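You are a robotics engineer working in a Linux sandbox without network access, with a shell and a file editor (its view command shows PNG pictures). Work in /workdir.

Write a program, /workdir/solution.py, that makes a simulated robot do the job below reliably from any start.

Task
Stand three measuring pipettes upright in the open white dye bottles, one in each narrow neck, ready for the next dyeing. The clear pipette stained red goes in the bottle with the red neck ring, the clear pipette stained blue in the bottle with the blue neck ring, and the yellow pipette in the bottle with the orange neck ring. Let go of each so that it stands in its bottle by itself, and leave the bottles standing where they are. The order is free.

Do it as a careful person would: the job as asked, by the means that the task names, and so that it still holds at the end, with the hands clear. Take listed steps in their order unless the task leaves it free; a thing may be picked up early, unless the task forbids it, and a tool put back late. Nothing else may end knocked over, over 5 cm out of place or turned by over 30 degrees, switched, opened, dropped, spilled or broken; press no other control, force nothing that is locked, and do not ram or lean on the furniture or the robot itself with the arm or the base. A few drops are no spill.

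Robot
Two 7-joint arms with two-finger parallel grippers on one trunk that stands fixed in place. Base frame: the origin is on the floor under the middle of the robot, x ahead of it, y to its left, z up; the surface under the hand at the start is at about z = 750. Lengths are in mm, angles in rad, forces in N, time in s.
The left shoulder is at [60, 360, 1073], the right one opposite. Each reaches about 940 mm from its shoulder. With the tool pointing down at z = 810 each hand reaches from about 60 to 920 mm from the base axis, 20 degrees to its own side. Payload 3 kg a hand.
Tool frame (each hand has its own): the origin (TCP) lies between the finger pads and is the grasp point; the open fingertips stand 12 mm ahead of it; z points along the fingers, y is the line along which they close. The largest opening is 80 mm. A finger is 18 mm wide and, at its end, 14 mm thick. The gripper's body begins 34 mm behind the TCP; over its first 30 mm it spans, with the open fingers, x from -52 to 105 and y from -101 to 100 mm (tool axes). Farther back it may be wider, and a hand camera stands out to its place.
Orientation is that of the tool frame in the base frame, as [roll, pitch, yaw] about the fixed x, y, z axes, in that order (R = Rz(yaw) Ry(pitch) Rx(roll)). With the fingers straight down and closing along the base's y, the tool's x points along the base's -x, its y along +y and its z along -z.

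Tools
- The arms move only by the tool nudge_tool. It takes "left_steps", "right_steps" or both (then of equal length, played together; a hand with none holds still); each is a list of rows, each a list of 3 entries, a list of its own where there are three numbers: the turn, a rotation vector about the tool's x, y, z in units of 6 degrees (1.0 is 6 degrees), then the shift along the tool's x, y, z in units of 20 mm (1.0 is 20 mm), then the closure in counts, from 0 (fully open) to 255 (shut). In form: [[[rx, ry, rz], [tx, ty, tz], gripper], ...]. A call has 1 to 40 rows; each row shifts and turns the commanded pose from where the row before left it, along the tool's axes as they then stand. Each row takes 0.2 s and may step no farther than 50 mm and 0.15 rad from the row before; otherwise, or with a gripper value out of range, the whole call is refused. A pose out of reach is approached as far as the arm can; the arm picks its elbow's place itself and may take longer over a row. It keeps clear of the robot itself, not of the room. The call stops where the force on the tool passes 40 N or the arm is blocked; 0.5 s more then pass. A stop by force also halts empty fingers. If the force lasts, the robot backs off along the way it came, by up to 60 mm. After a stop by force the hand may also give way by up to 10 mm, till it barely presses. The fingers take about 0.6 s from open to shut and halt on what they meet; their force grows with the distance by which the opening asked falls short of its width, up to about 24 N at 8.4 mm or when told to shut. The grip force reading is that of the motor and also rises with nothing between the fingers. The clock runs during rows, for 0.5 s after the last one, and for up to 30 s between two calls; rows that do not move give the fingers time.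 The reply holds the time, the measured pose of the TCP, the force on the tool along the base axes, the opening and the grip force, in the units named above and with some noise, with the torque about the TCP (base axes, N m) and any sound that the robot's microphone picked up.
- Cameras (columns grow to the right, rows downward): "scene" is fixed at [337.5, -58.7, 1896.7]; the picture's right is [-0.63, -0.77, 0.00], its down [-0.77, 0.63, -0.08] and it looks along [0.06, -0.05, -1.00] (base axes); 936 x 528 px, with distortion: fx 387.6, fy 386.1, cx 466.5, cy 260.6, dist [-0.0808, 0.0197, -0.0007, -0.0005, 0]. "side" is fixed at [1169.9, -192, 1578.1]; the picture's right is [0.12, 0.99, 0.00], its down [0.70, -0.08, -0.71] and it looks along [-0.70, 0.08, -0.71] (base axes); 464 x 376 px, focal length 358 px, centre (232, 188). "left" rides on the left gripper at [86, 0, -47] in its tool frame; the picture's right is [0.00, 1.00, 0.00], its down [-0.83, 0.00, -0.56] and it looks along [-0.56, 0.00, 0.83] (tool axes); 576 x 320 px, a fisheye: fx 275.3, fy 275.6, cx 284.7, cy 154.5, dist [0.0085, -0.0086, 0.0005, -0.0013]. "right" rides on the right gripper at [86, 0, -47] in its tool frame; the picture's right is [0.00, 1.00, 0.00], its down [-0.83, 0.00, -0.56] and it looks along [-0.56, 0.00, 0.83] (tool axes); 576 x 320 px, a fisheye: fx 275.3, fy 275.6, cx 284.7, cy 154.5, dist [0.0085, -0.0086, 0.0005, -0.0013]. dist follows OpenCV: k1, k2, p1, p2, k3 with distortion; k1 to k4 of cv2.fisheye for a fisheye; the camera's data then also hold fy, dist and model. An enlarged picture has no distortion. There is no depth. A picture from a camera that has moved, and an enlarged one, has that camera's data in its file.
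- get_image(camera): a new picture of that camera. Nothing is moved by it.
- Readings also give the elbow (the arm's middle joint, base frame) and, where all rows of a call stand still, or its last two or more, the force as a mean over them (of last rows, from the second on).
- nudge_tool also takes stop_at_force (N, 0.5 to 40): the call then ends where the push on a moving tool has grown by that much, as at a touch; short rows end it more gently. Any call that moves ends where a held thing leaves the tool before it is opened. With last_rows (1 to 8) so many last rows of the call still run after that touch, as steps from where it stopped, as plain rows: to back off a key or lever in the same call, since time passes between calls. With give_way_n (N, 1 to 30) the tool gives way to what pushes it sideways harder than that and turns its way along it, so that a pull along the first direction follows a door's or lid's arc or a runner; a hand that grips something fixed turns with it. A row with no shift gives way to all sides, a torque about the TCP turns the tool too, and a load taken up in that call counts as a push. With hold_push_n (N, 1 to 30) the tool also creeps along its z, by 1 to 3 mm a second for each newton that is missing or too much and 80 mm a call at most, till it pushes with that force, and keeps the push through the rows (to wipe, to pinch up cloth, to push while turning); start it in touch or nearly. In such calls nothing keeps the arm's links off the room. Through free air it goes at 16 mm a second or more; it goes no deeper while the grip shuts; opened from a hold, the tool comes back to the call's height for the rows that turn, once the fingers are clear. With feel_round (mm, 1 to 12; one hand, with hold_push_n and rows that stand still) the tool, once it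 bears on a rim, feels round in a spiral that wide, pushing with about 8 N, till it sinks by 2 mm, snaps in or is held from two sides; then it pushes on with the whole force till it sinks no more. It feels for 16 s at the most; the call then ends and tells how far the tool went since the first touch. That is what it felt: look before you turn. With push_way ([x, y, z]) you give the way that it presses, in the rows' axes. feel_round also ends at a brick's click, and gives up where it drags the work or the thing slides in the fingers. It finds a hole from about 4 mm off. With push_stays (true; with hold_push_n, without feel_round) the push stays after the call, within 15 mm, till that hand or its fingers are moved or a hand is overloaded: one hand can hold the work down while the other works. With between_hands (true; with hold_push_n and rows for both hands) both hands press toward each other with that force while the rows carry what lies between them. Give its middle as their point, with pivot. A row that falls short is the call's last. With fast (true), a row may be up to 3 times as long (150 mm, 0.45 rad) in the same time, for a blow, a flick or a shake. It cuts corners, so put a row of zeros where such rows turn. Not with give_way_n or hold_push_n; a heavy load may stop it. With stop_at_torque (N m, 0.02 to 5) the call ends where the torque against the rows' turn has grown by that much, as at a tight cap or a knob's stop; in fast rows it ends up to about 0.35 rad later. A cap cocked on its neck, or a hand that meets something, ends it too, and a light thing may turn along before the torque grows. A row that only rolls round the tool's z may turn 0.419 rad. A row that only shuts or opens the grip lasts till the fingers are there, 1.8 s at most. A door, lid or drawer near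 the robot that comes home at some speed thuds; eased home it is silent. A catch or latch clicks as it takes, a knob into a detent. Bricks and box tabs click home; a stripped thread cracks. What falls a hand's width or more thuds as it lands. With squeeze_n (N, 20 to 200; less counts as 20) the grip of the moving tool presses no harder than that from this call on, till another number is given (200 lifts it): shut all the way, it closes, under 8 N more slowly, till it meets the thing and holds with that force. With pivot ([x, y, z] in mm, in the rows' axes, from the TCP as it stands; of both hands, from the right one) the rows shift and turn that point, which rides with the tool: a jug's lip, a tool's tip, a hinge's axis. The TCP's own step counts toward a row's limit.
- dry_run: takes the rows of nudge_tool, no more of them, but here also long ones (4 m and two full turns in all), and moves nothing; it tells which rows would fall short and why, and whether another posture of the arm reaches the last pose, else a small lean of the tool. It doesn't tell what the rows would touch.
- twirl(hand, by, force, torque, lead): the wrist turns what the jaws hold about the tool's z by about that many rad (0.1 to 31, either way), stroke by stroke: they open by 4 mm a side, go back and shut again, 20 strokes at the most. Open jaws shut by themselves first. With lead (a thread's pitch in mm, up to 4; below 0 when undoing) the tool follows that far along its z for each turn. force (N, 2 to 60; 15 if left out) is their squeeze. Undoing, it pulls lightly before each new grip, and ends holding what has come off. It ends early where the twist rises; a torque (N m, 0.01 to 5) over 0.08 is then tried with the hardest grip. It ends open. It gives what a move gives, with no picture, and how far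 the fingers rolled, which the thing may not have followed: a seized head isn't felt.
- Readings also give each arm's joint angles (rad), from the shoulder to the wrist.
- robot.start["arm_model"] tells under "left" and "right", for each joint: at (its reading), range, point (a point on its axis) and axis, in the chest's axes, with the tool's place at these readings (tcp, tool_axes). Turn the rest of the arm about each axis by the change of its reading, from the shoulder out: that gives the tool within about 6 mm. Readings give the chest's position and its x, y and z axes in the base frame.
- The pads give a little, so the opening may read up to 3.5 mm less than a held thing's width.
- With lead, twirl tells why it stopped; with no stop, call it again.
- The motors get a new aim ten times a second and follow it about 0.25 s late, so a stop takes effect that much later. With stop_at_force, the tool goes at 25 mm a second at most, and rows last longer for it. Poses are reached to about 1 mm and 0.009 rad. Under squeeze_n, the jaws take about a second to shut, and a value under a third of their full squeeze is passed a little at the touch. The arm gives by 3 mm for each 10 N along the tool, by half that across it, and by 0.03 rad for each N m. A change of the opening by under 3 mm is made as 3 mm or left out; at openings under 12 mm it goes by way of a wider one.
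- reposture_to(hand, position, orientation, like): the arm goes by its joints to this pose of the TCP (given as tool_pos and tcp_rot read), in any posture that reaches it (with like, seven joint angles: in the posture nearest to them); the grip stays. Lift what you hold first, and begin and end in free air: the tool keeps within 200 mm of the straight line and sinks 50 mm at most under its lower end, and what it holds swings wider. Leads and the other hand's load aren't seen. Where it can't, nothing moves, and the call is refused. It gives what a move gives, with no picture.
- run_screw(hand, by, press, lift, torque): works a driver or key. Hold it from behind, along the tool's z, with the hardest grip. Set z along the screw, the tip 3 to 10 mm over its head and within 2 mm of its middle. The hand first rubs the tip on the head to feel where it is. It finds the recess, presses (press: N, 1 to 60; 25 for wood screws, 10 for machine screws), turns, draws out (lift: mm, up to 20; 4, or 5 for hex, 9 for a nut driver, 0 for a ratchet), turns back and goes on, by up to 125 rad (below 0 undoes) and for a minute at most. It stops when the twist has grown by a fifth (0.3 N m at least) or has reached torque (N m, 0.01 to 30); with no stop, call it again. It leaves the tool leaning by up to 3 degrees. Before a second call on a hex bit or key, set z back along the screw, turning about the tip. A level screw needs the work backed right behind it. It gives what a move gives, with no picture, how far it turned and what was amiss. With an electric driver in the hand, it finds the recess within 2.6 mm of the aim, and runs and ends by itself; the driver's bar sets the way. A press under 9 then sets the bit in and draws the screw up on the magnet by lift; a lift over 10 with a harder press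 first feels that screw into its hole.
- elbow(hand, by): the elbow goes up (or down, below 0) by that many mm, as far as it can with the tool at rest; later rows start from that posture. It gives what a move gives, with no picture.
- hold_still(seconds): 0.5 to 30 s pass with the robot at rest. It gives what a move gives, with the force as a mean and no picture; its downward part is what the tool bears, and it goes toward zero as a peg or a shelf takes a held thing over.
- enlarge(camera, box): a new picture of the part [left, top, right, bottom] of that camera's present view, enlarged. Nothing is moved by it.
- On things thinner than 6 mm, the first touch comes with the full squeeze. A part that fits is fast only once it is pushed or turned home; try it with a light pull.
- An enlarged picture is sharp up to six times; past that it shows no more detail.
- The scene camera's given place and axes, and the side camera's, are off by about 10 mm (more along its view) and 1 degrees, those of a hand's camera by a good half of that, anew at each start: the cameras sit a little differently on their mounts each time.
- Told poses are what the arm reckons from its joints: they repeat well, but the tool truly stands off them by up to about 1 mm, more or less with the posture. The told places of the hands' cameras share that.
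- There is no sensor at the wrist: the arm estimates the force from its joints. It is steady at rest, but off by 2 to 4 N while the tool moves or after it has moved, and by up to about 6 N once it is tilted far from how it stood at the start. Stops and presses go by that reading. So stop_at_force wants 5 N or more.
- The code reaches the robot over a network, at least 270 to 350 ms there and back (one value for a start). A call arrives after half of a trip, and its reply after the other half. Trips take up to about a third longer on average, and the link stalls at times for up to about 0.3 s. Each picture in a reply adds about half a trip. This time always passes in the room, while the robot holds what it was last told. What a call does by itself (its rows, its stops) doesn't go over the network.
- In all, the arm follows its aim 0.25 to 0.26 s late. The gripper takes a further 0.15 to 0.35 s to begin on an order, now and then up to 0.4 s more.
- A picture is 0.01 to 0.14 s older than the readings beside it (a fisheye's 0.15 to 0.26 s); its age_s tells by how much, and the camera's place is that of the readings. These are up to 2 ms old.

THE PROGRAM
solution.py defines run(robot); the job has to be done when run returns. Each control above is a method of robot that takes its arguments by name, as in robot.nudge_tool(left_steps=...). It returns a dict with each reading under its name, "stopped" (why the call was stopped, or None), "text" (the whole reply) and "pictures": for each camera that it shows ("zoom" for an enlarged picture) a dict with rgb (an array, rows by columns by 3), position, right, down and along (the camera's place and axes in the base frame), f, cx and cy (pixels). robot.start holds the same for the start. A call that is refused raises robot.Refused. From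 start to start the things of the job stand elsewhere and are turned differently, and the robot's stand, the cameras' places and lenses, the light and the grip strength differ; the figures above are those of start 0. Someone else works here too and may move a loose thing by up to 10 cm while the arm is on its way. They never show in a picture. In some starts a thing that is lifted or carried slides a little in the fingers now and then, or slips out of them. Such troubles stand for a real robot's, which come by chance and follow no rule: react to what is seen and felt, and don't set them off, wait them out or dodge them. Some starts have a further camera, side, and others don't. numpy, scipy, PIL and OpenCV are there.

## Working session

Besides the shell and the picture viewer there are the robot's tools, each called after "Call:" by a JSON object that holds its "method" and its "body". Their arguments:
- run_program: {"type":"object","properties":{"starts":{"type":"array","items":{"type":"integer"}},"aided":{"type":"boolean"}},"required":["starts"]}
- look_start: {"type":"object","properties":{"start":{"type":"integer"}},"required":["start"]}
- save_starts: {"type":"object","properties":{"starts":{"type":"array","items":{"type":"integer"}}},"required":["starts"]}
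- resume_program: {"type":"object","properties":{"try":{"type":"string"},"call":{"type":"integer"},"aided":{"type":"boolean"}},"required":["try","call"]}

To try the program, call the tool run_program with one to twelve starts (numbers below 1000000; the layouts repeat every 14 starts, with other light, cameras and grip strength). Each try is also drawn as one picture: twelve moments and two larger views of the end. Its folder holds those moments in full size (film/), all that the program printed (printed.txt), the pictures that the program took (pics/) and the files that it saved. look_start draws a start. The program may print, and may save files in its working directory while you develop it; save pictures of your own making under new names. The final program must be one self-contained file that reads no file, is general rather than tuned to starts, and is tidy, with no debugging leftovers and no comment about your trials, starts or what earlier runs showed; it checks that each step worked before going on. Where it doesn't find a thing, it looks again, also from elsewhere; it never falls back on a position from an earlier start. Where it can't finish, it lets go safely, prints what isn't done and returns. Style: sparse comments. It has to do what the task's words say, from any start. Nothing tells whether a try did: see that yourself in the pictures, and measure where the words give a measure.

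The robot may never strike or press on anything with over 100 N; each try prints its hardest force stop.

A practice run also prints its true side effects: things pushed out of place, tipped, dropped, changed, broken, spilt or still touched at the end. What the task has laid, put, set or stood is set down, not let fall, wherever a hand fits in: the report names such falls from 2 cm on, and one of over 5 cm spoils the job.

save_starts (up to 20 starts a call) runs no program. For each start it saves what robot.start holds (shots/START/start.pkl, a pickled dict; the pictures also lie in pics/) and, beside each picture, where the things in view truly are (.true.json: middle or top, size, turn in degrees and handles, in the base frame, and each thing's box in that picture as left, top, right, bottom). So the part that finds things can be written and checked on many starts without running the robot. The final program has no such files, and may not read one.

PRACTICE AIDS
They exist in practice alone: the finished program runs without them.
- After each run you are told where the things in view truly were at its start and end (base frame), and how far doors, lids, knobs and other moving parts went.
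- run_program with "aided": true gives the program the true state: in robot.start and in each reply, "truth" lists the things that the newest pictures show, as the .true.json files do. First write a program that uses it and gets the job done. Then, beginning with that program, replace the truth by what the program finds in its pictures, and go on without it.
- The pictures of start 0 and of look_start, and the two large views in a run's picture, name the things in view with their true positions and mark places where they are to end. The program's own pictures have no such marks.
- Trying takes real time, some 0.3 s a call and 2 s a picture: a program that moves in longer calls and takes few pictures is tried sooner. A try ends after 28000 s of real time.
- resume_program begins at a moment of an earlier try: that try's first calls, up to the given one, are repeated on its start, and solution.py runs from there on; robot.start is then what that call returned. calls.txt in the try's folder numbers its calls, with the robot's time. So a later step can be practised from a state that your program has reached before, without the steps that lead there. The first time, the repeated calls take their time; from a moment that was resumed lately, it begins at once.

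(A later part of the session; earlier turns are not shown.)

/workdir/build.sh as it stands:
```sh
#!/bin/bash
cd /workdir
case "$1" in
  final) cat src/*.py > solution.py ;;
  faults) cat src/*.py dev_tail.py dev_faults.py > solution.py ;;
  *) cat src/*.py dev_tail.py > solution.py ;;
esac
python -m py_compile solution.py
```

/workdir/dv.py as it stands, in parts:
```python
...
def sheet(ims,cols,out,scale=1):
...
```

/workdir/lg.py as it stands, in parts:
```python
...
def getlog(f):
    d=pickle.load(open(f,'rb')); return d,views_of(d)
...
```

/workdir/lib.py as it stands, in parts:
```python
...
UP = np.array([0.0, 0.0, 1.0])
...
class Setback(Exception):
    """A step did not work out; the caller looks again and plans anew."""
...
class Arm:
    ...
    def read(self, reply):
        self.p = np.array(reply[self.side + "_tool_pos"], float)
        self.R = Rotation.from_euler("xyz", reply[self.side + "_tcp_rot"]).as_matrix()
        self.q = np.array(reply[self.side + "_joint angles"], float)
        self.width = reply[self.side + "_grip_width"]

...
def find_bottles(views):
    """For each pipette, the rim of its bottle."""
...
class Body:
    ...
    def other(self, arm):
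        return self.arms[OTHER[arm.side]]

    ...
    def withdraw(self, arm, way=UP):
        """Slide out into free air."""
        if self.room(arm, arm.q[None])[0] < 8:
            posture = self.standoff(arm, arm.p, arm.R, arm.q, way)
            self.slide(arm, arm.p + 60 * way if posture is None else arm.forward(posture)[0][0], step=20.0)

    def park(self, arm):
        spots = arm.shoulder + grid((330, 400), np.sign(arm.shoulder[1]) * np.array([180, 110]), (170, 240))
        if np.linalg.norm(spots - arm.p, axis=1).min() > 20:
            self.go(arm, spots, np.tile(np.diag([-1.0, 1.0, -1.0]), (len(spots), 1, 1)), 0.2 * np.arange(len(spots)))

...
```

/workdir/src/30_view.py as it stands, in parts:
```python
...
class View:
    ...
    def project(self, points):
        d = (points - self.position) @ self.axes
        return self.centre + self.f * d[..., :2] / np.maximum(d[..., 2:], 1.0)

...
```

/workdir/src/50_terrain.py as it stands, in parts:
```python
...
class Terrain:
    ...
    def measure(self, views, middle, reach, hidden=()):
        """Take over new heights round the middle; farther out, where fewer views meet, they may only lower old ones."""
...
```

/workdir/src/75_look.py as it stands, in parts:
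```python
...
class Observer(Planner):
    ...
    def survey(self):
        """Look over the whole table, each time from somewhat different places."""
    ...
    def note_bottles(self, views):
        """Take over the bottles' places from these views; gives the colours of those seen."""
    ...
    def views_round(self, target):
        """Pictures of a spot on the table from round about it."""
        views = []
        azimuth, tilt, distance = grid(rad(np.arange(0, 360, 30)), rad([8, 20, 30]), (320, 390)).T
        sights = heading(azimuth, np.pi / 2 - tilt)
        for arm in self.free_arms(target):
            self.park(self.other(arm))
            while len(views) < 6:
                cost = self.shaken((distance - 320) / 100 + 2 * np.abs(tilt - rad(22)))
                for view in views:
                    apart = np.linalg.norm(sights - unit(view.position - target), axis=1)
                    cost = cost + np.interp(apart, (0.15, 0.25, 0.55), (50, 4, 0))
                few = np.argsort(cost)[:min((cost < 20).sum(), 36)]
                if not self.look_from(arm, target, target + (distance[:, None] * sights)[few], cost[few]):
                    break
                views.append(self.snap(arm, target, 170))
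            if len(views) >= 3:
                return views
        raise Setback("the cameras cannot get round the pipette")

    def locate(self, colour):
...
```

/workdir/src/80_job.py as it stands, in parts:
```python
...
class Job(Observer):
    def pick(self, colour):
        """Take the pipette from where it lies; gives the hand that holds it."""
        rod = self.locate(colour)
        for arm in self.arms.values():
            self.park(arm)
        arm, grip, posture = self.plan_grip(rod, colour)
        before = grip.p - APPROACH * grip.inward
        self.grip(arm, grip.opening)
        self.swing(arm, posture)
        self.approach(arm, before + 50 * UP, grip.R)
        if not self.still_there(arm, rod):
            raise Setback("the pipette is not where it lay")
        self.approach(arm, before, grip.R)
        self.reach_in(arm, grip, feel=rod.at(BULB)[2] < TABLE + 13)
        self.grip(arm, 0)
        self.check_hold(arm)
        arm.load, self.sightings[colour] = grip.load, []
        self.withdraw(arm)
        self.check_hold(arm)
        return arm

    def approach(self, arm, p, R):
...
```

```bash
cd /workdir; cat src/40_find.py src/44_relief.py; cat dev_faults.py faults.txt sn.sh
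```

```text
# ---------------------------------------------------------------- finding the pipettes

def pipette_outline(step):
    """Rows of (place along the axis, radius, angle of the outward normal from the side towards the bulb's end)."""
    u = np.arange(-HALF + 2, CAP, step)
    lean = -np.arctan((radius_at(u + 1) - radius_at(u - 1)) / 2)
    side = np.column_stack([u - radius_at(u) * np.tan(lean), radius_at(u) / np.cos(lean), lean])
    cap = grid([CAP], [HALF - CAP], np.linspace(0.3, np.pi - 0.3, int(25 / step) + 2))
    return np.vstack([side, side * [1, 1, -1] + [0, 0, np.pi], cap])


def pipette_template(step):
    """The outline with weights, and with negative ones beside and beyond it, where a mere streak has edges too."""
    own = pipette_outline(step)
    own = own[own[:, 0] > -45]
    weights = np.select([own[:, 0] == CAP, own[:, 0] > BULB_FROM], [2.5, 1.0], 0.35)
    weights /= weights.sum()
    beyond = grid(np.arange(78, 98, step), [6.8], [0, np.pi])
    return (np.vstack([own, own + [0, 3.5, 0], beyond]),
            np.concatenate([weights, -0.25 * weights, np.full(len(beyond), -0.3 / len(beyond))]))


OUTLINE = pipette_outline(2.0)


def edge_support(view, points, tangents, blur):
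    """How well the picture's edges run along these bits of outline; blur is in mm."""
    pixels = view.project(points)
    dx, dy = np.moveaxis(view.project(points + tangents) - pixels, -1, 0)
    field = pick(view.edges(np.clip(blur / view.pixel_size(points.reshape(-1, 3)[0]), 0, 12)), pixels)
    along = (field[..., 0] * (dy * dy - dx * dx) - field[..., 1] * 2 * dx * dy) / (dx * dx + dy * dy + 1e-9)
    return np.maximum(along, 0)


def silhouette(eye, middles, axes, outline):
    u, radius, angle = outline.T[:, None, :, None]
    centres = middles[:, None] + u * axes[:, None]
    side = unit(np.cross(axes, middles - eye))[:, None]
    ahead = np.cross(unit(centres - eye), side)
    return (centres + radius * (np.cos(angle) * side + np.sin(angle) * ahead),
            np.cos(angle) * ahead - np.sin(angle) * side)


def rod_support(views, middles, axes, outline, blur):
    """For each pose and each bit of outline, the support summed over the views."""
    return sum(edge_support(view, *silhouette(view.position, middles, axes, outline), blur) for view in views)


def climb(score, spread, rounds=7, count=80):
    """Maximise a score of small offsets by sampling round the best so far."""
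    random = np.random.default_rng(1)
    middle, shape = np.zeros(len(spread)), np.diag(np.square(spread))
    for _ in range(rounds):
        tries = random.multivariate_normal(middle, shape, count)
        tries[0] = middle
        elite = tries[np.argsort(-score(tries))[:count // 8]]
        shape = 0.3 * shape + 0.7 * (elite - middle).T @ (elite - middle) / len(elite)
        middle = elite.mean(0)
    return middle


def rate_rod(views, rod, outline=OUTLINE):
    """The share of the outline's visible part that lies on edges."""
    shown = sum(view.shows(rod.at(outline[:, 0])).sum() for view in views)
    support = rod_support(views, rod.middle[None], rod.axis[None], outline, 0.0).sum()
    return support / max(shown, 0.75 * len(outline) * min(len(views), 2))


def fit_rod(views, rod, stages=((2.5, 1.5), (0.8, 0.4)), outline=OUTLINE):
    """Move a pipette's pose till its outline lies on the edges in all views; stages are (reach, blur)."""
    weights = np.where(outline[:, 0] == CAP, 2.5, 1.0)
    for reach, blur in stages:
        sides = np.array(across(rod.axis))

        def poses(x):
            return rod.middle + x[:, :2] @ sides + x[:, 2:3] * rod.axis, unit(rod.axis + x[:, 3:] @ sides / 50)

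        best = climb(lambda x: rod_support(views, *poses(x), outline, blur) @ weights, np.full(5, reach))
        rod = Rod(*(part[0] for part in poses(best[None])))
    rod.score = rate_rod(views, rod, outline)
    return rod


def stray(view, rod, outline):
    """How far aside one picture shows the ends of this part of the pipette; infinite where it does not show."""
    side = unit(np.cross(rod.axis, rod.middle - view.position))
    low, high = outline[:, 0].min(), outline[:, 0].max()
    first, last = grid(*[np.arange(-12, 12.1, 0.75)] * 2).T
    slope, off = (last - first) / (high - low), np.maximum(np.abs(first), np.abs(last))
    middles, axes = rod.middle + np.outer(first - slope * low, side), unit(rod.axis + np.outer(slope, side))
    best = (rod_support([view], middles, axes, outline, 0.5).mean(1) * (1 - 0.02 * off)).argmax()
    seen = fit_rod([view], Rod(middles[best], axes[best]), ((0.5, 0.3),), outline)
    return off[best] if seen.score > 0.22 else np.inf


def bulb_sightings(views, count=10):
    """For each view the likeliest bulb ends, as a point and a direction on a level plane."""
    size, level = 640, TABLE + 45
    corners, spectra = [], []
    for view in views:
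        sight = view.rays(np.array([view.raw.shape[1::-1]]) / 2)[0] @ view.axes.T
        corner = (view.position + sight * (level - view.position[2]) / sight[2])[:2] - size / 2
        bounds = np.concatenate([corner, corner + size + 0.5])
        mask = cv2.erode(view.flatten(view.seen, bounds, level, 1.0), np.ones((7, 7), np.uint8))
        field = edge_field(view.flatten(view.rgb, bounds, level, 1.0)) * mask[..., None]
        corners.append(corner)
        spectra.append(fft.rfft2(field.transpose(2, 0, 1)))
    spectra = np.array(spectra)
    outline, weights = pipette_template(2.0)
    u, radius, lean = outline.T
    shape = np.column_stack([u - CAP + radius * np.sin(lean), radius * np.cos(lean)])
    best, way = np.zeros((2, len(views), size, size), np.float32)
    for angle in rad(np.arange(0, 360, 4)):
        x, y = np.rint(shape @ turn([0, 0, angle])[:2, :2].T).astype(int).T
        template = np.zeros((2, size, size), np.float32)
        for channel, wave in zip(template, (np.cos, np.sin)):
            np.add.at(channel, (-y, -x), -weights * wave(2 * (angle - lean)))
        match = fft.irfft2((spectra * fft.rfft2(template)).sum(1))
        way[match > best] = angle
        best = np.maximum(best, match)
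    for view, corner, match, angles in zip(views, corners, best, way):
        y, x = np.nonzero((match == cv2.dilate(match, np.ones((21, 21), np.uint8))) & (match > 0.15))
        for i in np.argsort(-match[y, x])[:count]:
            yield view, np.array([corner[0] + x[i], corner[1] + y[i], level]), heading(angles[y[i], x[i]])


def find_rods(views, near=None):
    """Everything in the views that is shaped like a pipette, the best first."""
    outline, weights = pipette_template(5.0)

    def witnesses_of(end, way):
        return [view for view in views if view.shows(np.array([end, end - 40 * way])).all()] or views[:1]

    def best_of(witnesses, ends, axes, blur):
        ends, axes = np.broadcast_arrays(np.atleast_2d(ends), axes)
        middles = ends - CAP * axes
        support = rod_support(witnesses, middles, axes, outline, blur) @ weights / max(len(witnesses), 2)
        best = (support - (middles[:, 2] - HALF * axes[:, 2] < TABLE - 8)).argmax()
        return Rod(middles[best], axes[best], support[best])

    def distinct(rods, count):
        kept = []
        for rod in sorted(rods, key=lambda rod: -rod.score):
            if all(np.linalg.norm(rod.at(CAP) - other.at(CAP)) > 8 for other in kept):
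                kept.append(rod)
        return [(rod, witnesses_of(rod.at(CAP), rod.axis)) for rod in kept[:count]]

    def swivelled(rod, witnesses, step, pivots, blur):
        swerve, rise, pivot = grid(rad(step * np.arange(-20, 21)), rad(np.arange(-12, 43, 2 * step)), pivots).T
        axes = heading(np.arctan2(rod.axis[1], rod.axis[0]) + swerve, rise)
        return best_of(witnesses, rod.at(pivot) + (CAP - pivot)[:, None] * axes, axes, blur)

    def refined(rod, witnesses):
        rod = fit_rod(witnesses, rod, ((2.5, 1.2), (0.8, 0.4)), OUTLINE[OUTLINE[:, 0] > BULB_FROM])
        rod = fit_rod(witnesses, swivelled(rod, witnesses, 1.1, (CAP, CAP - 7), 0.6), ((1.0, 0.6), (0.6, 0.4)))
        return best_of(witnesses, rod.at(CAP), rod.axis, 0.0)

    rods = []
    for view, point, way in bulb_sightings(views):
        if near is None or np.linalg.norm(point[:2] - near[:2]) < 200:
            sight, z = unit(point - view.position), TABLE + np.arange(4, 100, 2.0)[:, None]
            rods.append(best_of(witnesses_of(point, way), point + sight * (z - point[2]) / sight[2], way, 1.2))
    rods = [swivelled(*seen, 2.4, (CAP, CAP - 7, BULB), 1.2) for seen in distinct(rods, 60)]
    rods = [refined(*seen) for seen in distinct(rods, 20)]
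    return [rod for rod, _ in distinct(rods, 20)]


def hue_of(rgb):
    """Hue in degrees, and the spread between the channels."""
    r, g, b = np.moveaxis(rgb, -1, 0)
    return np.degrees(np.arctan2(np.sqrt(3) * (g - b), 2 * r - g - b)), np.ptp(rgb, axis=-1)


def has_hue(rgb, window, least):
    hue, spread = hue_of(rgb)
    return ((hue - window[0]) % 360 < window[1] - window[0]) & (spread > least)


def stains(views, rod):
    """For each colour how well it fits the pipette: yellow all over, or red or blue on the stem alone."""
    u, offset = np.meshgrid(np.r_[-62:-14, 42:66], (-1.2, 0, 1.2))
    fits = []
    for view in views:
        side = unit(np.cross(rod.axis, rod.middle - view.position))
        shown = view.shows(rod.at(u))
        stem, bulb = shown & (u < 0), shown & (u > 0)
        if stem.sum() > 60 and bulb.sum() > 20:
            inner = view.sample(view.rgb, rod.at(u) + offset[..., None] * side)
            beside = [view.sample(view.rgb, rod.at(u) + (sign * (radius_at(u) + 3))[..., None] * side)
                      for sign in (-1, 1)]
            own = inner - 0.5 * np.array(beside)
            red, blue, yellow = (has_hue(own, window, 0.15 * inner.max(-1)).all(0) for window in STAIN_HUES.values())
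            fits.append([red[stem].mean() - red[bulb].mean(), blue[stem].mean() - blue[bulb].mean(),
                         min(yellow[stem].mean(), yellow[bulb].mean())])
    return dict(zip(STAIN_HUES, np.percentile(fits, 65, axis=0) if fits else np.zeros(3)))


def stained(views, rods, colour):
    """Those that may be the pipette of this colour, scored by shape and stain together, the likeliest first."""
    rated = [(rod, stains(views, rod)) for rod in rods if rod.score > 0.25]
    rods = [Rod(rod.middle, rod.axis, rod.score + 0.3 * fits[colour])
            for rod, fits in rated if fits[colour] >= max(0.15, *fits.values())]
    return sorted(rods, key=lambda rod: -rod.score)


# ---------------------------------------------------------------- heights from several pictures

def smooth_choice(cost, step=0.06, jump=0.7):
    """The cheapest level for each cell, where neighbours prefer to agree (semi-global matching)."""
    total = np.zeros_like(cost)
    for source, target in ((cost, total), (cost.transpose(1, 0, 2), total.transpose(1, 0, 2))):
        for way in (1, -1):
            running = np.zeros_like(source[0])
            for row, sums in zip(source[::way], target[::way]):
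                running -= running.min(1, keepdims=True)
                padded = np.pad(running, ((0, 0), (1, 1)), constant_values=jump)
                running = row + np.minimum(np.minimum(running, jump), np.minimum(padded[:, 2:], padded[:, :-2]) + step)
                sums += running
    return total.argmin(2)


def appearance(view, hidden):
    """Half-size channels to compare: two tints, brightness and fine detail; zero where a thing is to be ignored."""
    seen = view.seen.copy()
    for rod in hidden:
        for u in np.arange(-HALF, HALF, 2.0):
            radius = (radius_at(u) + 2.5) / view.pixel_size(rod.at(u))
            cv2.circle(seen, tuple(int(v) for v in np.rint(view.project(rod.at(u)))), int(radius) + 2, 0, -1)
    weight = seen[..., None].astype(np.float32)

    def blurred(image, sigma):
        return cv2.GaussianBlur(image * weight, (0, 0), sigma) / (cv2.GaussianBlur(weight, (0, 0), sigma)[..., None] + 1e-6)

    tone, broad = (blurred(np.log(view.rgb + 25), sigma)[::2, ::2] for sigma in (1.2, 4.2))
    light, detail = tone.mean(2), (tone - broad).mean(2)
    look = np.dstack([2.0 * (tone[..., 0] - tone[..., 1]), 2.0 * (tone[..., 2] - tone[..., 1]),
                      0.7 * light, 0.3 * detail / (np.abs(detail) + 0.04)])
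    return (look + 10) * weight[::2, ::2]


def surface_heights(view, others, looks):
    """For each pixel of a view the height of what it shows, and whether another view sees that too."""
    levels = np.concatenate([1060 - 1 / np.linspace(1 / 1060, 1 / 315, 24), TABLE + np.arange(0, 124, 3.0)])
    own, double = looks[view], np.diag([2.0, 2.0, 1.0])
    costs, shared = [], []
    for z in levels:
        to_plane = np.linalg.inv(view.homography(z)) @ double
        flats = [warp(looks[other], np.linalg.inv(double) @ other.homography(z) @ to_plane, own.shape[1::-1])
                 for other in others]
        gaps = [cv2.transform(cv2.absdiff(flat, own), np.ones((1, 4))) for flat in flats]
        gaps = [np.where(gap > 8, np.float32(0.4), np.minimum(gap, 0.8)) * (own[..., 0] > 5) for gap in gaps]
        gaps = np.sort([cv2.blur(gap, (3, 3)) for gap in gaps], 0)
        costs.append(gaps[:2].mean(0) + 1e-4 * max(z - TABLE, 0))
        shared.append(np.any([flat[..., 0] > 5 for flat in flats], 0))
    choice = smooth_choice(np.dstack(costs))
    known = np.take_along_axis(np.array(shared), choice[None], 0)[0] & (own[..., 0] > 5)
    return cv2.medianBlur(levels[choice].astype(np.float32), 3), known


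def neighbours(view, views):
    """The views that share the most of the table with this one."""
    bounds = view.footprint(TABLE)
    own = view.flatten(view.seen, bounds, TABLE, 10)
    others = [other for other in views if np.linalg.norm(other.position - view.position) > 50]
    return sorted(others, key=lambda other: -int((own & other.flatten(other.seen, bounds, TABLE, 10)).sum()))[:4]


def relief(views, bounds, cell, hidden):
    """For each cell of these bounds the height above which the views see free air; not a number if they don't."""
    looks = {view: appearance(view, hidden) for view in views}
    depths = []
    for view in views:
        heights, known = surface_heights(view, neighbours(view, views), looks)
        depths.append(cv2.resize((2000 - heights) * known, view.seen.shape[::-1], interpolation=cv2.INTER_NEAREST))
    result, air = TABLE, 0.0
    x, y = np.meshgrid(np.arange(bounds[0], bounds[2], cell), np.arange(bounds[1], bounds[3], cell))
    for z in TABLE + np.arange(0, 127, 2.0):
        seen = 2000 - np.array([view.flatten(depth, bounds, z, cell) for view, depth in zip(views, depths)])
        free, solid = (seen < z - 1.5).sum(0), (np.abs(seen - z) <= 2.5).sum(0)
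        standing = (free == 0) & (air < 8) | (solid > 0) & (free < 2) & (air < 8) & (z < TABLE + 62)
        filled = standing | (solid > 1) & (free <= solid) & (air < 56)
        for rod in hidden:
            offsets = np.dstack([x, y, np.full(x.shape, z)]) - rod.middle
            along = np.clip(offsets @ rod.axis, -HALF, HALF)
            filled &= np.linalg.norm(offsets - along[..., None] * rod.axis, axis=2) > radius_at(along) + 7
        air = np.where(filled, 0.0, air + 2.0 * (free > 1))
        result = np.where(filled, z, result)
    result = cv2.morphologyEx(cv2.medianBlur(result.astype(np.float32), 3), cv2.MORPH_CLOSE, disc(4))
    witnesses = np.min([sum(view.flatten(view.seen, bounds, level, cell) for view in views)
                        for level in (TABLE, TABLE + 60)], 0)
    return np.where((witnesses > 1) & (result < z), result - 1.5, np.nan)


# ================= fault injection (development only)
import os, re
START = int(re.search(r'start(\d+)', os.getcwd()).group(1)) if re.search(r'start(\d+)', os.getcwd()) else -1
FAULTS = dict(eval(open('/workdir/faults.txt').read())).get(START, [])
NOW = [None]
def due(kind):
    for f in FAULTS:
        if f[0] == kind and f[1] == NOW[0]:
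            FAULTS.remove(f); say('FAULT', f); return f
def hook(name, before=None, after=None, owner=Job):
    f = getattr(owner, name)
    def g(self, *a, **k):
        if before: before(self, *a, **k)
        r = f(self, *a, **k)
        return (after(self, r, *a, **k) or r) if after else r
    setattr(owner, name, g)
def drop(self, arm):
    self.grip(arm, 24.0); self.grip(arm, 0)
def _place(self, colour): NOW[0] = colour
hook('place', _place)
def _located(self, rod, colour):
    f = due('rod')
    if f:
        moved = Rod(rod.middle + f[2], rod.axis, rod.score); self.sightings[colour][0] = moved; return moved
hook('locate', after=_located)
def _picked(self, arm, colour):
    if due('drop_lift'): drop(self, arm)
    f = due('drop_at')
    if f:
        p, R = np.array([f[2]], float), arm.R[None]
        R = turn(np.outer(np.linspace(-1.5, 1.5, 11), UP)) @ arm.R
        self.park(self.other(arm)); say('went', self.go(arm, np.repeat(p, 11, 0), R, np.abs(np.linspace(-1.5, 1.5, 11)))); drop(self, arm)
    f = due('slide')
    if f:
        pinch = arm.load.place_of(np.zeros(3)); ax = turn([0, rad(f[3]), 0]) @ arm.load.axis
        arm.load = Rod(arm.load.at(pinch) - (pinch + f[2]) * ax, ax)
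    f = due('bottle')
    if f: self.terrain.bottles[colour] = self.terrain.bottles[colour] + f[2]; self.terrain.changed()
hook('pick', after=_picked)
def _aimed(self, way, arm, colour):
    if due('drop_aim'): drop(self, arm)
    f = due('slide_aim')
    if f:
        pinch = arm.load.place_of(np.zeros(3)); ax = turn([0, rad(f[3]), 0]) @ arm.load.axis
        arm.load = Rod(arm.load.at(pinch) - (pinch + f[2]) * ax, ax)
    f = due('bottle_aim')
    if f: self.terrain.bottles[colour] = self.terrain.bottles[colour] + f[2]; self.terrain.changed()
hook('aim', after=_aimed)
{200: [('rod','yellow',(-30,40,0)), ('bottle','red',(60,-50,0)), ('slide','blue',12,15)],
 201: [('bottle','yellow',(50,60,0)), ('slide_aim','red',-14,0), ('bottle_aim','blue',(30,30,0))],
 202: [('drop_lift','yellow'), ('drop_lift','blue')],
 203: [('drop_at','red',(560,60,960))],
}
#!/bin/bash
# short notes
for r in "$@"; do echo "== $r"; grep -v "  slide\|  grip\|bottles {\|still_there True\|come_in\|] way\|aim SETBACK\|stand SETBACK\|pick SETBACK\|recover done\|bottle check\|] stray\|stopped nudge" $r/notes.txt | sed 's/ | 0\.[23].*//; s/ base .*//' | cut -c1-170; done
```

```bash
cd /workdir; ls runs | tail -20; ./sn.sh runs/023_start201 | head -90; cat dev_tail.py
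```

```text
018_start32
018_start38
019_start29
019_start36
019_start39
019_start41
020_start100
020_start101
020_start102
020_start103
020_start104
020_start105
020_start106
020_start107
021_start103
022_start103
023_start200
023_start201
023_start202
023_start203
== runs/023_start201
[ 22   38s] find_rods 13s 10 0.67 [586. 268. 754.] [0.0, 0.0, 0.0] | 0.60 [705. -49. 801.] [0.87, 0.0, 0.0] | 0.53 [ 820. -235.  801.] [0.0, 0.81, 0.0] | 0.52 [315.  49. 
[ 22   38s] survey done
[ 34   90s] find_rods 17s 6 0.63 [316.  49. 755.] [0.0, 0.0, 1.0]
[ 36  122s] plan_grip 1s left u=56 a=90 flip=1 roll=0 open=34 cost 1.39 [313.5  -7.  763. ] 0.93 m=[315.7  48.7 754.8] a=[-0.04, -0.998, 0.037]
[ 46  146s] pick done yellow
[ 46  146s] FAULT ('bottle', 'yellow', (50, 60, 0))
[ 50  163s] put_down done yellow
[ 63  184s] find_rods 10s 6 0.68 [510. 103. 754.] [0.0, 0.0, 1.0] | 0.62 [705. -49. 802.] [-0.08, 0.0, 0.0]
[ 64  207s] plan_grip 1s left u=56 a=75 flip=-1 roll=-0 open=34 cost 1.52 [551.4  65.8 763.8] 0.98 m=[509.9 103.  754.4] a=[0.743, -0.668, 0.034]
[ 74  233s] pick done yellow
[ 77  241s] hover left 0s cost 0.69 depth 110.0 z [-0.84, 0.48, -0.26]
[ 83  252s] fit_load 0.3s left 0.62 m=[-45.1  -3.8  21. ] a=[0.966, -0.003, -0.26] shift 8.2 w 6.5
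[ 83  252s]   go failed left
[ 88  262s]   go failed right
[ 88  262s]   go failed right
[ 90  266s] find_rods 6s 3 0.35 [588.  23. 788.] [0.0, 0.0, 0.0]
[ 90  266s] survey done
[ 91  278s] hover left 0s cost 0.42 depth 108.1 z [-0.83, 0.49, -0.26]
[ 96  290s] fit_load 0.3s left 0.65 m=[-49.5  -4.2  22.3] a=[0.965, -0.001, -0.262] shift 4.7 w 6.5
[108  314s] find_rods 8s 5 0.56 [ 819. -235.  800.] [0.0, 0.77, 0.0] | 0.49 [705. -49. 800.] [0.98, 0.0, 0.0]
[108  314s] survey done
[112  342s] hover left 0s cost 0.53 depth 110.0 z [-0.84, 0.48, -0.26]
[117  353s] fit_load 0.3s left 0.64 m=[-51.5  -3.4  21.9] a=[0.964, -0.0, -0.265] shift 2.2 w 6.5
[129  376s] find_rods 8s 5 0.65 [585. 272. 753.] [0.0, 0.0, 0.0] | 0.52 [ 820. -235.  799.] [0.0, 0.86, 0.0] | 0.46 [705. -49. 801.] [0.97, 0.0, 0.0]
[129  376s] survey done
[133  404s] hover left 0s cost 0.55 depth 110.0 z [-0.83, 0.48, -0.27]
[139  415s] fit_load 0.3s left 0.65 m=[-52.3  -3.8  26.5] a=[0.949, -0.001, -0.314] shift 8.2 w 6.5
[152  439s] find_rods 8s 5 0.64 [705. -49. 800.] [0.97, 0.0, 0.0] | 0.46 [ 820. -235.  800.] [0.0, 0.66, 0.0]
[152  439s] survey done
[155  464s] hover left 0s cost 0.56 depth 110.0 z [-0.82, 0.48, -0.31]
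[160  474s] fit_load 0.3s left 0.62 m=[-50.4  -3.6  25.5] a=[0.95, -0.001, -0.313] shift 2.2 w 6.5
[172  500s] find_rods 8s 5 0.62 [705. -50. 801.] [0.92, 0.0, 0.0] | 0.56 [ 820. -234.  799.] [0.0, 0.88, 0.0]
[172  500s] survey done
[175  527s] hover left 0s cost 0.68 depth 110.0 z [-0.92, -0.25, -0.31]
[181  537s] fit_load 0.3s left 0.68 m=[-50.5  -3.2  37.3] a=[0.885, 0.004, -0.466] shift 23.6 w 6.5
[191  555s]   go failed right
[191  555s] find_rods 6s 4 0.55 [ 820. -234.  798.] [0.0, 0.9, 0.0] | 0.53 [706. -50. 800.] [0.9, 0.0, 0.0]
[191  555s] survey done
[194  577s] hover left 0s cost 0.55 depth 110.0 z [-0.23, 0.85, -0.47]
[205  599s] fit_load 0.3s left 0.65 m=[-50.5  -3.3  40.6] a=[0.861, 0.002, -0.508] shift 6.6 w 6.5
[216  621s] find_rods 8s 5 0.62 [705. -49. 800.] [0.96, 0.0, 0.0] | 0.56 [ 819. -235.  799.] [0.0, 0.88, 0.0] | 0.45 [ 782. -452.  763.] [0.0, 0.0, 0.0] | 0.43 [710. -50.
[216  621s] survey done
[220  651s] hover left 0s cost 0.53 depth 110.0 z [-0.61, 0.61, -0.51]
[228  665s] fit_load 0.3s left 0.66 m=[-45.9  -3.2  50.7] a=[0.774, -0.007, -0.633] shift 22.3 w 6.5
[233  675s]   go failed right
[238  686s] find_rods 6s 4 0.62 [705. -49. 799.] [0.99, 0.0, 0.0] | 0.50 [ 820. -235.  795.] [0.0, 0.84, 0.0] | 0.42 [ 776. -374.  763.] [0.0, 0.01, 0.0]
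[238  686s] survey done
[242  708s] hover left 0s cost 0.61 depth 110.0 z [-0.75, -0.19, -0.63]
[247  718s] fit_load 0.3s left 0.68 m=[-44.6  -2.5  57.5] a=[0.723, -0.003, -0.691] shift 12.2 w 6.3
[252  729s] hover left 0s cost 0.55 depth 110.0 z [-0.51, 0.51, -0.69]
[260  743s] fit_load 0.4s left 0.69 m=[-44.6  -3.   57.4] a=[0.723, -0.0, -0.691] shift 0.7 w 6.1
[267  758s] stand done yellow
[281  788s] find_rods 11s 6 0.63 [705. -50. 801.] [0.98, 0.0, 0.0] | 0.50 [ 820. -235.  799.] [0.0, 0.53, 0.0]
[283  820s] plan_grip 4s right u=-18 a=76 flip=1 roll=0 open=24 cost 0.38 [722.  -57.9 797.9] 0.93 m=[705.5 -49.6 800.6] a=[-0.819, 0.407, 0.404]
[292  845s] pick done red
[295  852s] hover right 0s cost 1.52 depth 40.0 z [-0.84, 0.49, -0.24]
[301  864s] fit_load 0.4s right 0.40 m=[-16.9  -0.6   2.2] a=[-0.98, 0.002, -0.2] shift 5.0 w 6.7
[302  867s] hover right 0s cost 0.94 depth 40.0 z [-0.85, 0.49, -0.2]
[307  882s] fit_load 0.4s right 0.40 m=[-16.7  -1.1   2.6] a=[-0.979, -0.002, -0.206] shift 0.9 w 6.7
[307  882s] FAULT ('slide_aim', 'red', -14, 0)
[320  913s] hand_over done red
[323  921s] stand done red
[339  957s] find_rods 12s 6 0.61 [ 820. -235.  800.] [0.0, 0.81, 0.0]
[341  990s] plan_grip 7s right u=-18 a=76 flip=1 roll=0 open=34 cost 0.00 [ 820.7 -252.8  802.3] 0.86 m=[ 819.8 -234.8  799.7] a=[-0.053, 0.999, -0.002]
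[350 1017s] pick done blue
[353 1025s] hover right 0s cost 3.11 depth 36.2 z [-0.84, 0.49, -0.24]
[359 1036s] fit_load 0.4s right 0.49 m=[-15.8  -0.9  -0.8] a=[-0.967, 0.009, -0.255] shift 3.3 w 6.8
[359 1036s] FAULT ('bottle_aim', 'blue', (30, 30, 0))
[366 1051s] hover right 0s cost 2.84 depth 37.0 z [-0.68, 0.69, -0.25]
[370 1059s] fit_load 0.4s right 0.43 m=[-15.4   0.1  -0.3] a=[-0.966, 0.005, -0.259] shift 1.6 w 6.8
[375 1071s] hover right 1s cost 2.83 depth 40.0 z [-0.83, 0.49, -0.26]
[380 1081s] fit_load 0.4s right 0.50 m=[-16.   -0.5  -0.9] a=[-0.966, 0.008, -0.257] shift 1.3 w 6.8
[393 1111s] hand_over done blue
[396 1119s] stand done blue
[402 1128s] fit_standing 0.59 m=[369.8 167.8 827.2] a=[-0.021, -0.025, 0.999]
[406 1137s] fit_standing 0.46 m=[388.4  51.3 827.6] a=[0.088, 0.009, 0.996]
[414 1152s] fit_standing 0.52 m=[338.5 -96.8 831.1] a=[-0.02, -0.185, 0.983]
[415 1157s] end


# ================= development log
import pickle, time, traceback
LOG = []
class Spy:
    def __init__(s, robot): s.r = robot; s.truth = {}; s.t = 0; s.n = 0; s.last = robot.start; s.note(robot.start)
    def note(s, r):
        s.t = r.get('t', s.t)
        for t in r.get('truth', []): s.truth[t['name'] + (str(round(t['centre'][1] / 1000)) if 0 else '')] = t
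    def __getattr__(s, k):
        a = getattr(s.r, k)
        if k in ('start', 'Refused'): return a
        def f(**kw):
            try: r = a(**kw)
            except s.r.Refused as e:
                say('  REFUSED', k, e, {x: np.round(y, 2).tolist() for x, y in kw.items() if x in ('position', 'like')}, 'from', s.last['left_joint angles'], s.last['right_joint angles'], kw.get('hand')); raise
            s.note(r); s.n += 1; s.last = r if 't' in r and 'left_tool_pos' in r else s.last; s.any = r
            if r.get('stopped'): say('  stopped', k, str(r['stopped'])[:150])
            return r
        return f
SPY = None
NOTES = open('notes.txt', 'w')
def say(*a):
    with np.printoptions(precision=1, suppress=True, linewidth=200):
        print('[%3d %4.0fs]' % (SPY.n, SPY.t), *a, file=NOTES, flush=True)
def pack(v):
    return dict(jpg=cv2.imencode('.png', v.raw[..., ::-1])[1], f=v.f, centre=v.centre, told=v.told, told_axes=v.told_axes, tool=v.tool,
                opening=v.opening, error=v.camera.error.copy(), gains=v.camera.gains.copy(), truth=getattr(v, 'truth', None))
def keep(kind, views, **kw):
    pickle.dump(dict(kind=kind, call=SPY.n, views=[pack(v) for v in views], **kw), open('log_%03d_%s.pkl' % (SPY.n, kind), 'wb'))
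def rs(r): return '%.2f m=%s a=%s' % (r.score, np.round(r.middle, 1), np.round(r.axis, 3).tolist())
def rt(r): return (r.middle, r.axis, r.score)
def wrap(owner, name, after):
    get = (lambda: owner[name]) if isinstance(owner, dict) else (lambda: getattr(owner, name))
    f = get()
    def g(*a, **k):
        t = time.process_time()
        try: r = f(*a, **k)
        except Setback as e: say(name, 'SETBACK', e); raise
        after(r, time.process_time() - t, *a, **k); return r
    g.__name__ = name
    if isinstance(owner, dict): owner[name] = g
    else: setattr(owner, name, g)
G = globals()
wrap(Body, 'snap', lambda r, t, *a, **k: setattr(r, 'truth', SPY.any.get('truth')))
wrap(G, 'find_rods', lambda r, t, views, near=None: (keep('rods', views, near=near, rods=[rt(x) for x in r]), say('find_rods %.0fs' % t, len(views), ' | '.join('%.2f %s %s' % (x.score, x.middle.round(), np.round(list(stains(views, x).values()), 2).tolist()) for x in r[:5] if x.score > 0.22))))
wrap(G, 'find_bottles', lambda r, t, views: say('bottles', {k: v.round(1).tolist() for k, v in r.items()}))
wrap(G, 'fit_load', lambda r, t, views, arm: (keep('load', views, p=arm.p, R=arm.R, prior=rt(arm.load), load=rt(r)), say('fit_load %.1fs' % t, arm.side, rs(r), 'shift %.1f' % r.distance(arm.load), 'w %.1f' % arm.width, 'base', r.from_tool(arm.p, arm.R).middle, 'each', np.round([rate_rod([v], r.from_tool(arm.p, arm.R), free_part(OUTLINE, r)) for v in views], 2).tolist())))
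wrap(G, 'fit_standing', lambda r, t, views, rim: (keep('standing', views, rim=rim, rod=rt(r)), say('fit_standing', rs(r))))
wrap(G, 'stray', lambda r, t, view, rod, outline: (keep('stray', [view], rod=rt(rod), outline=outline), say('stray %.1f score %.2f' % (r, fit_rod([view], rod, ((1.2, 0.8), (0.5, 0.3)), outline).score))))
wrap(G, 'fit_bottle', lambda r, t, views, rim, reach=2.0: len(views) == 1 and say('bottle check', r[0] - rim, '%.2f' % r[1]))
def _there(r, t, self, arm, rod):
    say('still_there', r)
LASTVIEW = [None]
wrap(Body, 'snap', lambda r, t, *a, **k: LASTVIEW.__setitem__(0, r))
wrap(Observer, 'still_there', _there)
def _grip(r, t, self, rod, colour):
    arm, g, q = r
    say('plan_grip %.0fs' % t, arm.side, 'u=%d a=%.0f flip=%d roll=%.0f open=%.0f cost %.2f' % (g.kind[0], np.degrees(g.kind[1]), g.kind[2], np.degrees(np.arcsin(g.R[2, 1])), g.opening, g.cost), g.p, rs(rod))
wrap(Planner, 'plan_grip', _grip)
wrap(Observer, 'locate', lambda r, t, self, c: pickle.dump(dict(measured=self.terrain.measured.astype(np.float16), bottles=self.terrain.bottles, work=self.terrain.work, filled=self.terrain.filled, rod=rt(r), colour=c), open('terr_%03d.pkl' % SPY.n, 'wb')))
wrap(Body, 'slide', lambda r, t, self, arm, p, *a, **k: say('  slide', arm.side, r, arm.p, 'err', arm.p - p, 'F', SPY.last[arm.side + '_ft_force']))
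wrap(Body, 'grip', lambda r, t, self, arm, o: say('  grip', arm.side, o, arm.width))
wrap(Body, 'go', lambda r, t, self, arm, *a, **k: r or say('  go failed', arm.side))
wrap(Job, 'hover', lambda r, t, self, arm, rim: say('hover', arm.side, '%.0fs cost %.2f depth %.1f' % (t, r.cost, r.depth), 'z', np.round(r.R[:, 2], 2).tolist()))
wrap(Observer, 'watch', lambda r, t, *a, **k: keep('watch', r))
wrap(Job, 'come_in', lambda r, t, self, arm, p, R, q, *a: say('come_in', arm.side, p, 'z', np.round(R[:, 2], 2).tolist(), 'x', np.round(R[:, 0], 2).tolist()))
wrap(Job, 'aim', lambda r, t, *a: say('way', r))
for n in ('survey', 'pick', 'offer', 'hand_over', 'stand', 'put_down', 'recover'):
    wrap(Job, n, lambda r, t, *a, n=n: say(n, 'done', *[x for x in a[1:] if isinstance(x, str)]))
_run = run
def run(robot):
    global SPY
    SPY = Spy(robot)
    try: _run(SPY)
    except Exception: say(traceback.format_exc()); raise
    say('end')
```

```bash
cd /workdir; ls runs/023_start201/*.pkl | head -30; cat lg.py; grep "bottles {" runs/023_start201/notes.txt | cut -c1-200 | head -30; export OMP_NUM_THREADS=1; python lg.py runs/023_start201/log_083_watch.pkl runs/023_start201/log_096_watch.pkl runs/023_start201/log_117_watch.pkl
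```

```text
runs/023_start201/log_022_rods.pkl
runs/023_start201/log_034_rods.pkl
runs/023_start201/log_041_stray.pkl
runs/023_start201/log_063_rods.pkl
runs/023_start201/log_069_stray.pkl
runs/023_start201/log_083_load.pkl
runs/023_start201/log_083_watch.pkl
runs/023_start201/log_090_rods.pkl
runs/023_start201/log_096_load.pkl
runs/023_start201/log_096_watch.pkl
runs/023_start201/log_108_rods.pkl
runs/023_start201/log_117_load.pkl
runs/023_start201/log_117_watch.pkl
runs/023_start201/log_129_rods.pkl
runs/023_start201/log_139_load.pkl
runs/023_start201/log_139_watch.pkl
runs/023_start201/log_152_rods.pkl
runs/023_start201/log_160_load.pkl
runs/023_start201/log_160_watch.pkl
runs/023_start201/log_172_rods.pkl
runs/023_start201/log_181_load.pkl
runs/023_start201/log_181_watch.pkl
runs/023_start201/log_191_rods.pkl
runs/023_start201/log_205_load.pkl
runs/023_start201/log_205_watch.pkl
runs/023_start201/log_216_rods.pkl
runs/023_start201/log_228_load.pkl
runs/023_start201/log_228_watch.pkl
runs/023_start201/log_238_rods.pkl
runs/023_start201/log_247_load.pkl
from dv import *
import types
def views_of(d):
    out=[]
    for v in d['views']:
        cam=types.SimpleNamespace(error=v['error'],gains=v['gains'])
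        A=v['told_axes']
        shot=dict(rgb=cv2.imdecode(v['jpg'],1)[...,::-1].copy(),f=v['f'],cx=v['centre'][0],cy=v['centre'][1],position=v['told'],right=A[:,0],down=A[:,1],along=A[:,2])
        w=View(shot,cam,v['tool'],v['opening']); w.truth=v['truth']; out.append(w)
    return out
def getlog(f):
    d=pickle.load(open(f,'rb')); return d,views_of(d)
def truth_near(views,point):
    T=[t for v in views for t in (v.truth or []) if t['name'].endswith('pipette')]
    if not T: return None
    return min(T,key=lambda t:np.linalg.norm(t['centre']-point))
def draw(v,rods,outline=OUTLINE,cols=((0,255,0),(255,0,255),(0,255,255))):
    im=np.clip(v.rgb,0,255).astype(np.uint8).copy()
    for r,c in zip(rods,cols):
        for p in v.project(silhouette(v.position,r.middle[None],r.axis[None],outline[::2])[0][0]):
            if np.abs(p).max()<3000: cv2.circle(im,tuple(np.rint(p*16).astype(int)),12,c,-1,cv2.LINE_AA,4)
    return im
if __name__=='__main__':
    ims=[]
    for f in sys.argv[1:]:
        d,V=getlog(f)
        if d['kind']=='load':
            r=Rod(*d['load']).from_tool(d['p'],d['R']); pr=Rod(*d['prior']).from_tool(d['p'],d['R']); rods=[r]
        elif d['kind']=='rods': rods=[Rod(*x) for x in d['rods'][:3]]; r=rods[0]
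        else: r=Rod(*d['rod']); rods=[r]
        t=truth_near(V,r.middle)
        print(f,'fit',r.middle,r.axis,'%.2f'%r.score,'truth',t and (t['centre'],t['yaw'],t['tilt']))
        ims+=[draw(v,rods) for v in V]
    sheet(ims,3 if len(ims)%4 else 4,'v/a.png',min(1,(12/len(ims))**.5*.7))
[ 22   38s] bottles {'blue': [339.2, -99.2, 868.1], 'red': [389.0, 50.7, 867.6], 'yellow': [369.2, 170.9, 867.2]}
[ 34   90s] bottles {'blue': [339.5, -99.7, 866.7], 'red': [389.9, 50.5, 866.8], 'yellow': [370.5, 170.8, 866.5]}
[ 63  184s] bottles {'red': [389.7, 50.5, 866.5]}
[ 83  252s] bottles {}
[ 90  266s] bottles {'blue': [339.3, -99.3, 867.5], 'red': [389.5, 52.9, 863.4]}
[ 96  290s] bottles {}
[108  314s] bottles {'blue': [338.9, -99.3, 867.0]}
[117  353s] bottles {}
[129  376s] bottles {}
[139  415s] bottles {}
[152  439s] bottles {'blue': [338.7, -99.0, 866.3]}
[160  474s] bottles {}
[172  500s] bottles {'blue': [338.7, -99.3, 866.6], 'red': [388.9, 50.7, 866.6]}
[181  537s] bottles {}
[191  555s] bottles {'blue': [338.3, -99.0, 865.3]}
[205  599s] bottles {}
[216  621s] bottles {'red': [388.7, 50.7, 866.5], 'blue': [338.5, -99.4, 866.5]}
[228  665s] bottles {}
[238  686s] bottles {'blue': [338.9, -99.5, 866.9]}
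[247  718s] bottles {'yellow': [368.7, 170.4, 867.3]}
[260  743s] bottles {'yellow': [368.9, 170.5, 866.5]}
[281  788s] bottles {}
[301  864s] bottles {'red': [390.2, 50.6, 866.3]}
[307  882s] bottles {'red': [390.6, 51.4, 865.7]}
[339  957s] bottles {}
[359 1036s] bottles {'blue': [339.8, -99.1, 866.6]}
[370 1059s] bottles {'blue': [339.8, -99.3, 866.6]}
[380 1081s] bottles {'blue': [340.0, -99.5, 866.5]}
[402 1128s] bottles {'yellow': [369.8, 170.5, 866.2]}
[406 1137s] bottles {'red': [389.6, 50.2, 866.5]}Traceback (most recent call last):
  File "/workdir/lg.py", line 30, in <module>
    else: r=Rod(*d['rod']); rods=[r]
                 ~^^^^^^^
KeyError: 'rod'
```

```bash
cd /workdir; export OMP_NUM_THREADS=1; cat > t_w.py <<'E'
from lg import *
ims=[]
rim=np.array([float(x) for x in sys.argv[1].split(',')])
for f in sys.argv[2:]:
    d,V=getlog(f)
    for v in V:
        im=np.clip(v.rgb,0,255).astype(np.uint8).copy()
        p=v.project(rim); cv2.circle(im,tuple(int(x) for x in p),25,(0,255,0),2)
        ims.append(im)
    print(f,find_bottles(V))
sheet(ims,4,'v/a.png',min(1,(12/len(ims))**.5*.6))
E
python t_w.py 370,170.5,866 runs/023_start201/log_083_watch.pkl runs/023_start201/log_096_watch.pkl runs/023_start201/log_117_watch.pkl runs/023_start201/log_108_rods.pkl
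```

```text
runs/023_start201/log_083_watch.pkl {}
runs/023_start201/log_096_watch.pkl {}
runs/023_start201/log_117_watch.pkl {}
runs/023_start201/log_108_rods.pkl {'blue': array([338.91, -99.34, 867.01])}
```

View /workdir/v/a.png

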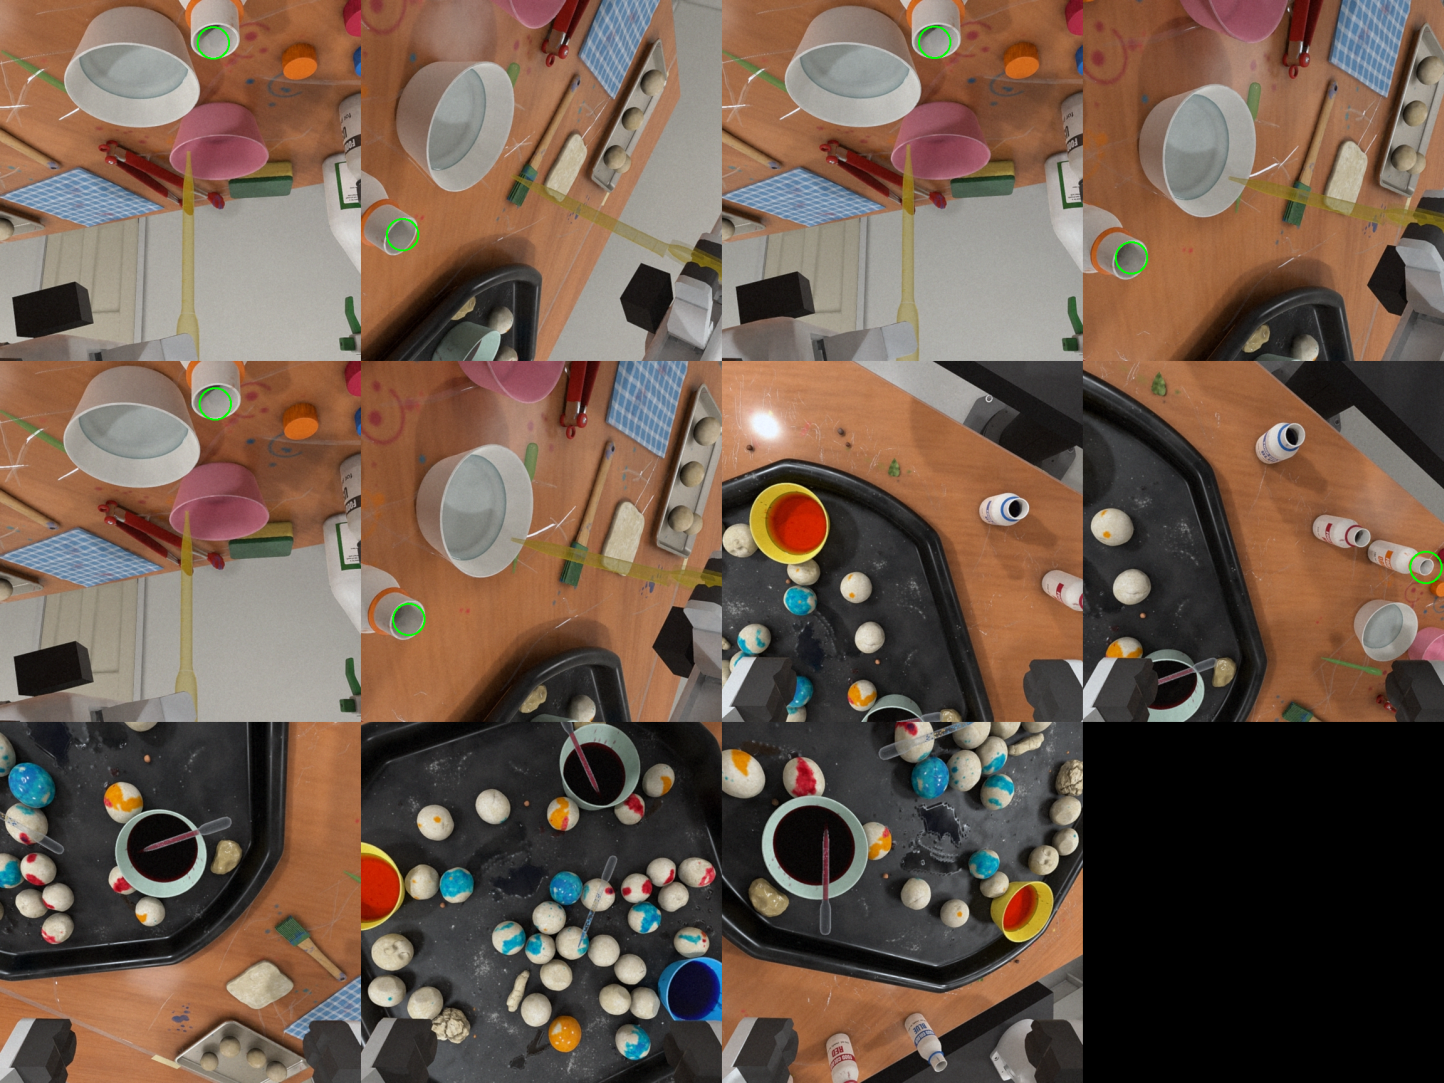

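```bash
cd /workdir; cp -r src src_v3; python - <<'E'
import re
def sub(f,a,b):
    s=open(f).read(); assert s.count(a)==1,(f,a,s.count(a)); open(f,'w').write(s.replace(a,b))
sub('src/75_look.py','''        raise Setback("the cameras cannot get round the pipette")
''','''        raise Setback("the cameras cannot get round the place")

    def seek_bottle(self, colour):
        """Look for a bottle round its last place and, failing that, over the whole table."""
        rim = self.terrain.bottles[colour]
        views = self.views_round(rim - 50 * UP)
        if colour in self.note_bottles(views):
            self.terrain.measure(views, rim, 190)
        else:
            self.survey()
''')
sub('src/80_job.py','''                self.withdraw(arm)
                self.survey()
                continue
''','''                self.park(self.other(arm))
                self.withdraw(arm)
                self.seek_bottle(colour)
                continue
''')
E
cat > faults.txt <<'E'
{201: [('bottle','yellow',(50,60,0)), ('bottle','red',(-20,90,0)), ('bottle','blue',(-30,-90,0))],
 204: [('bottle_aim','yellow',(0,95,0)), ('rod','red',(20,-40,0)), ('bottle_aim','red',(90,0,0))],
 205: [('drop_aim','yellow'), ('slide_aim','blue',0,14), ('slide_aim','red',10,0)],
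}
E
./build.sh faults
```

```text
(no output)
```

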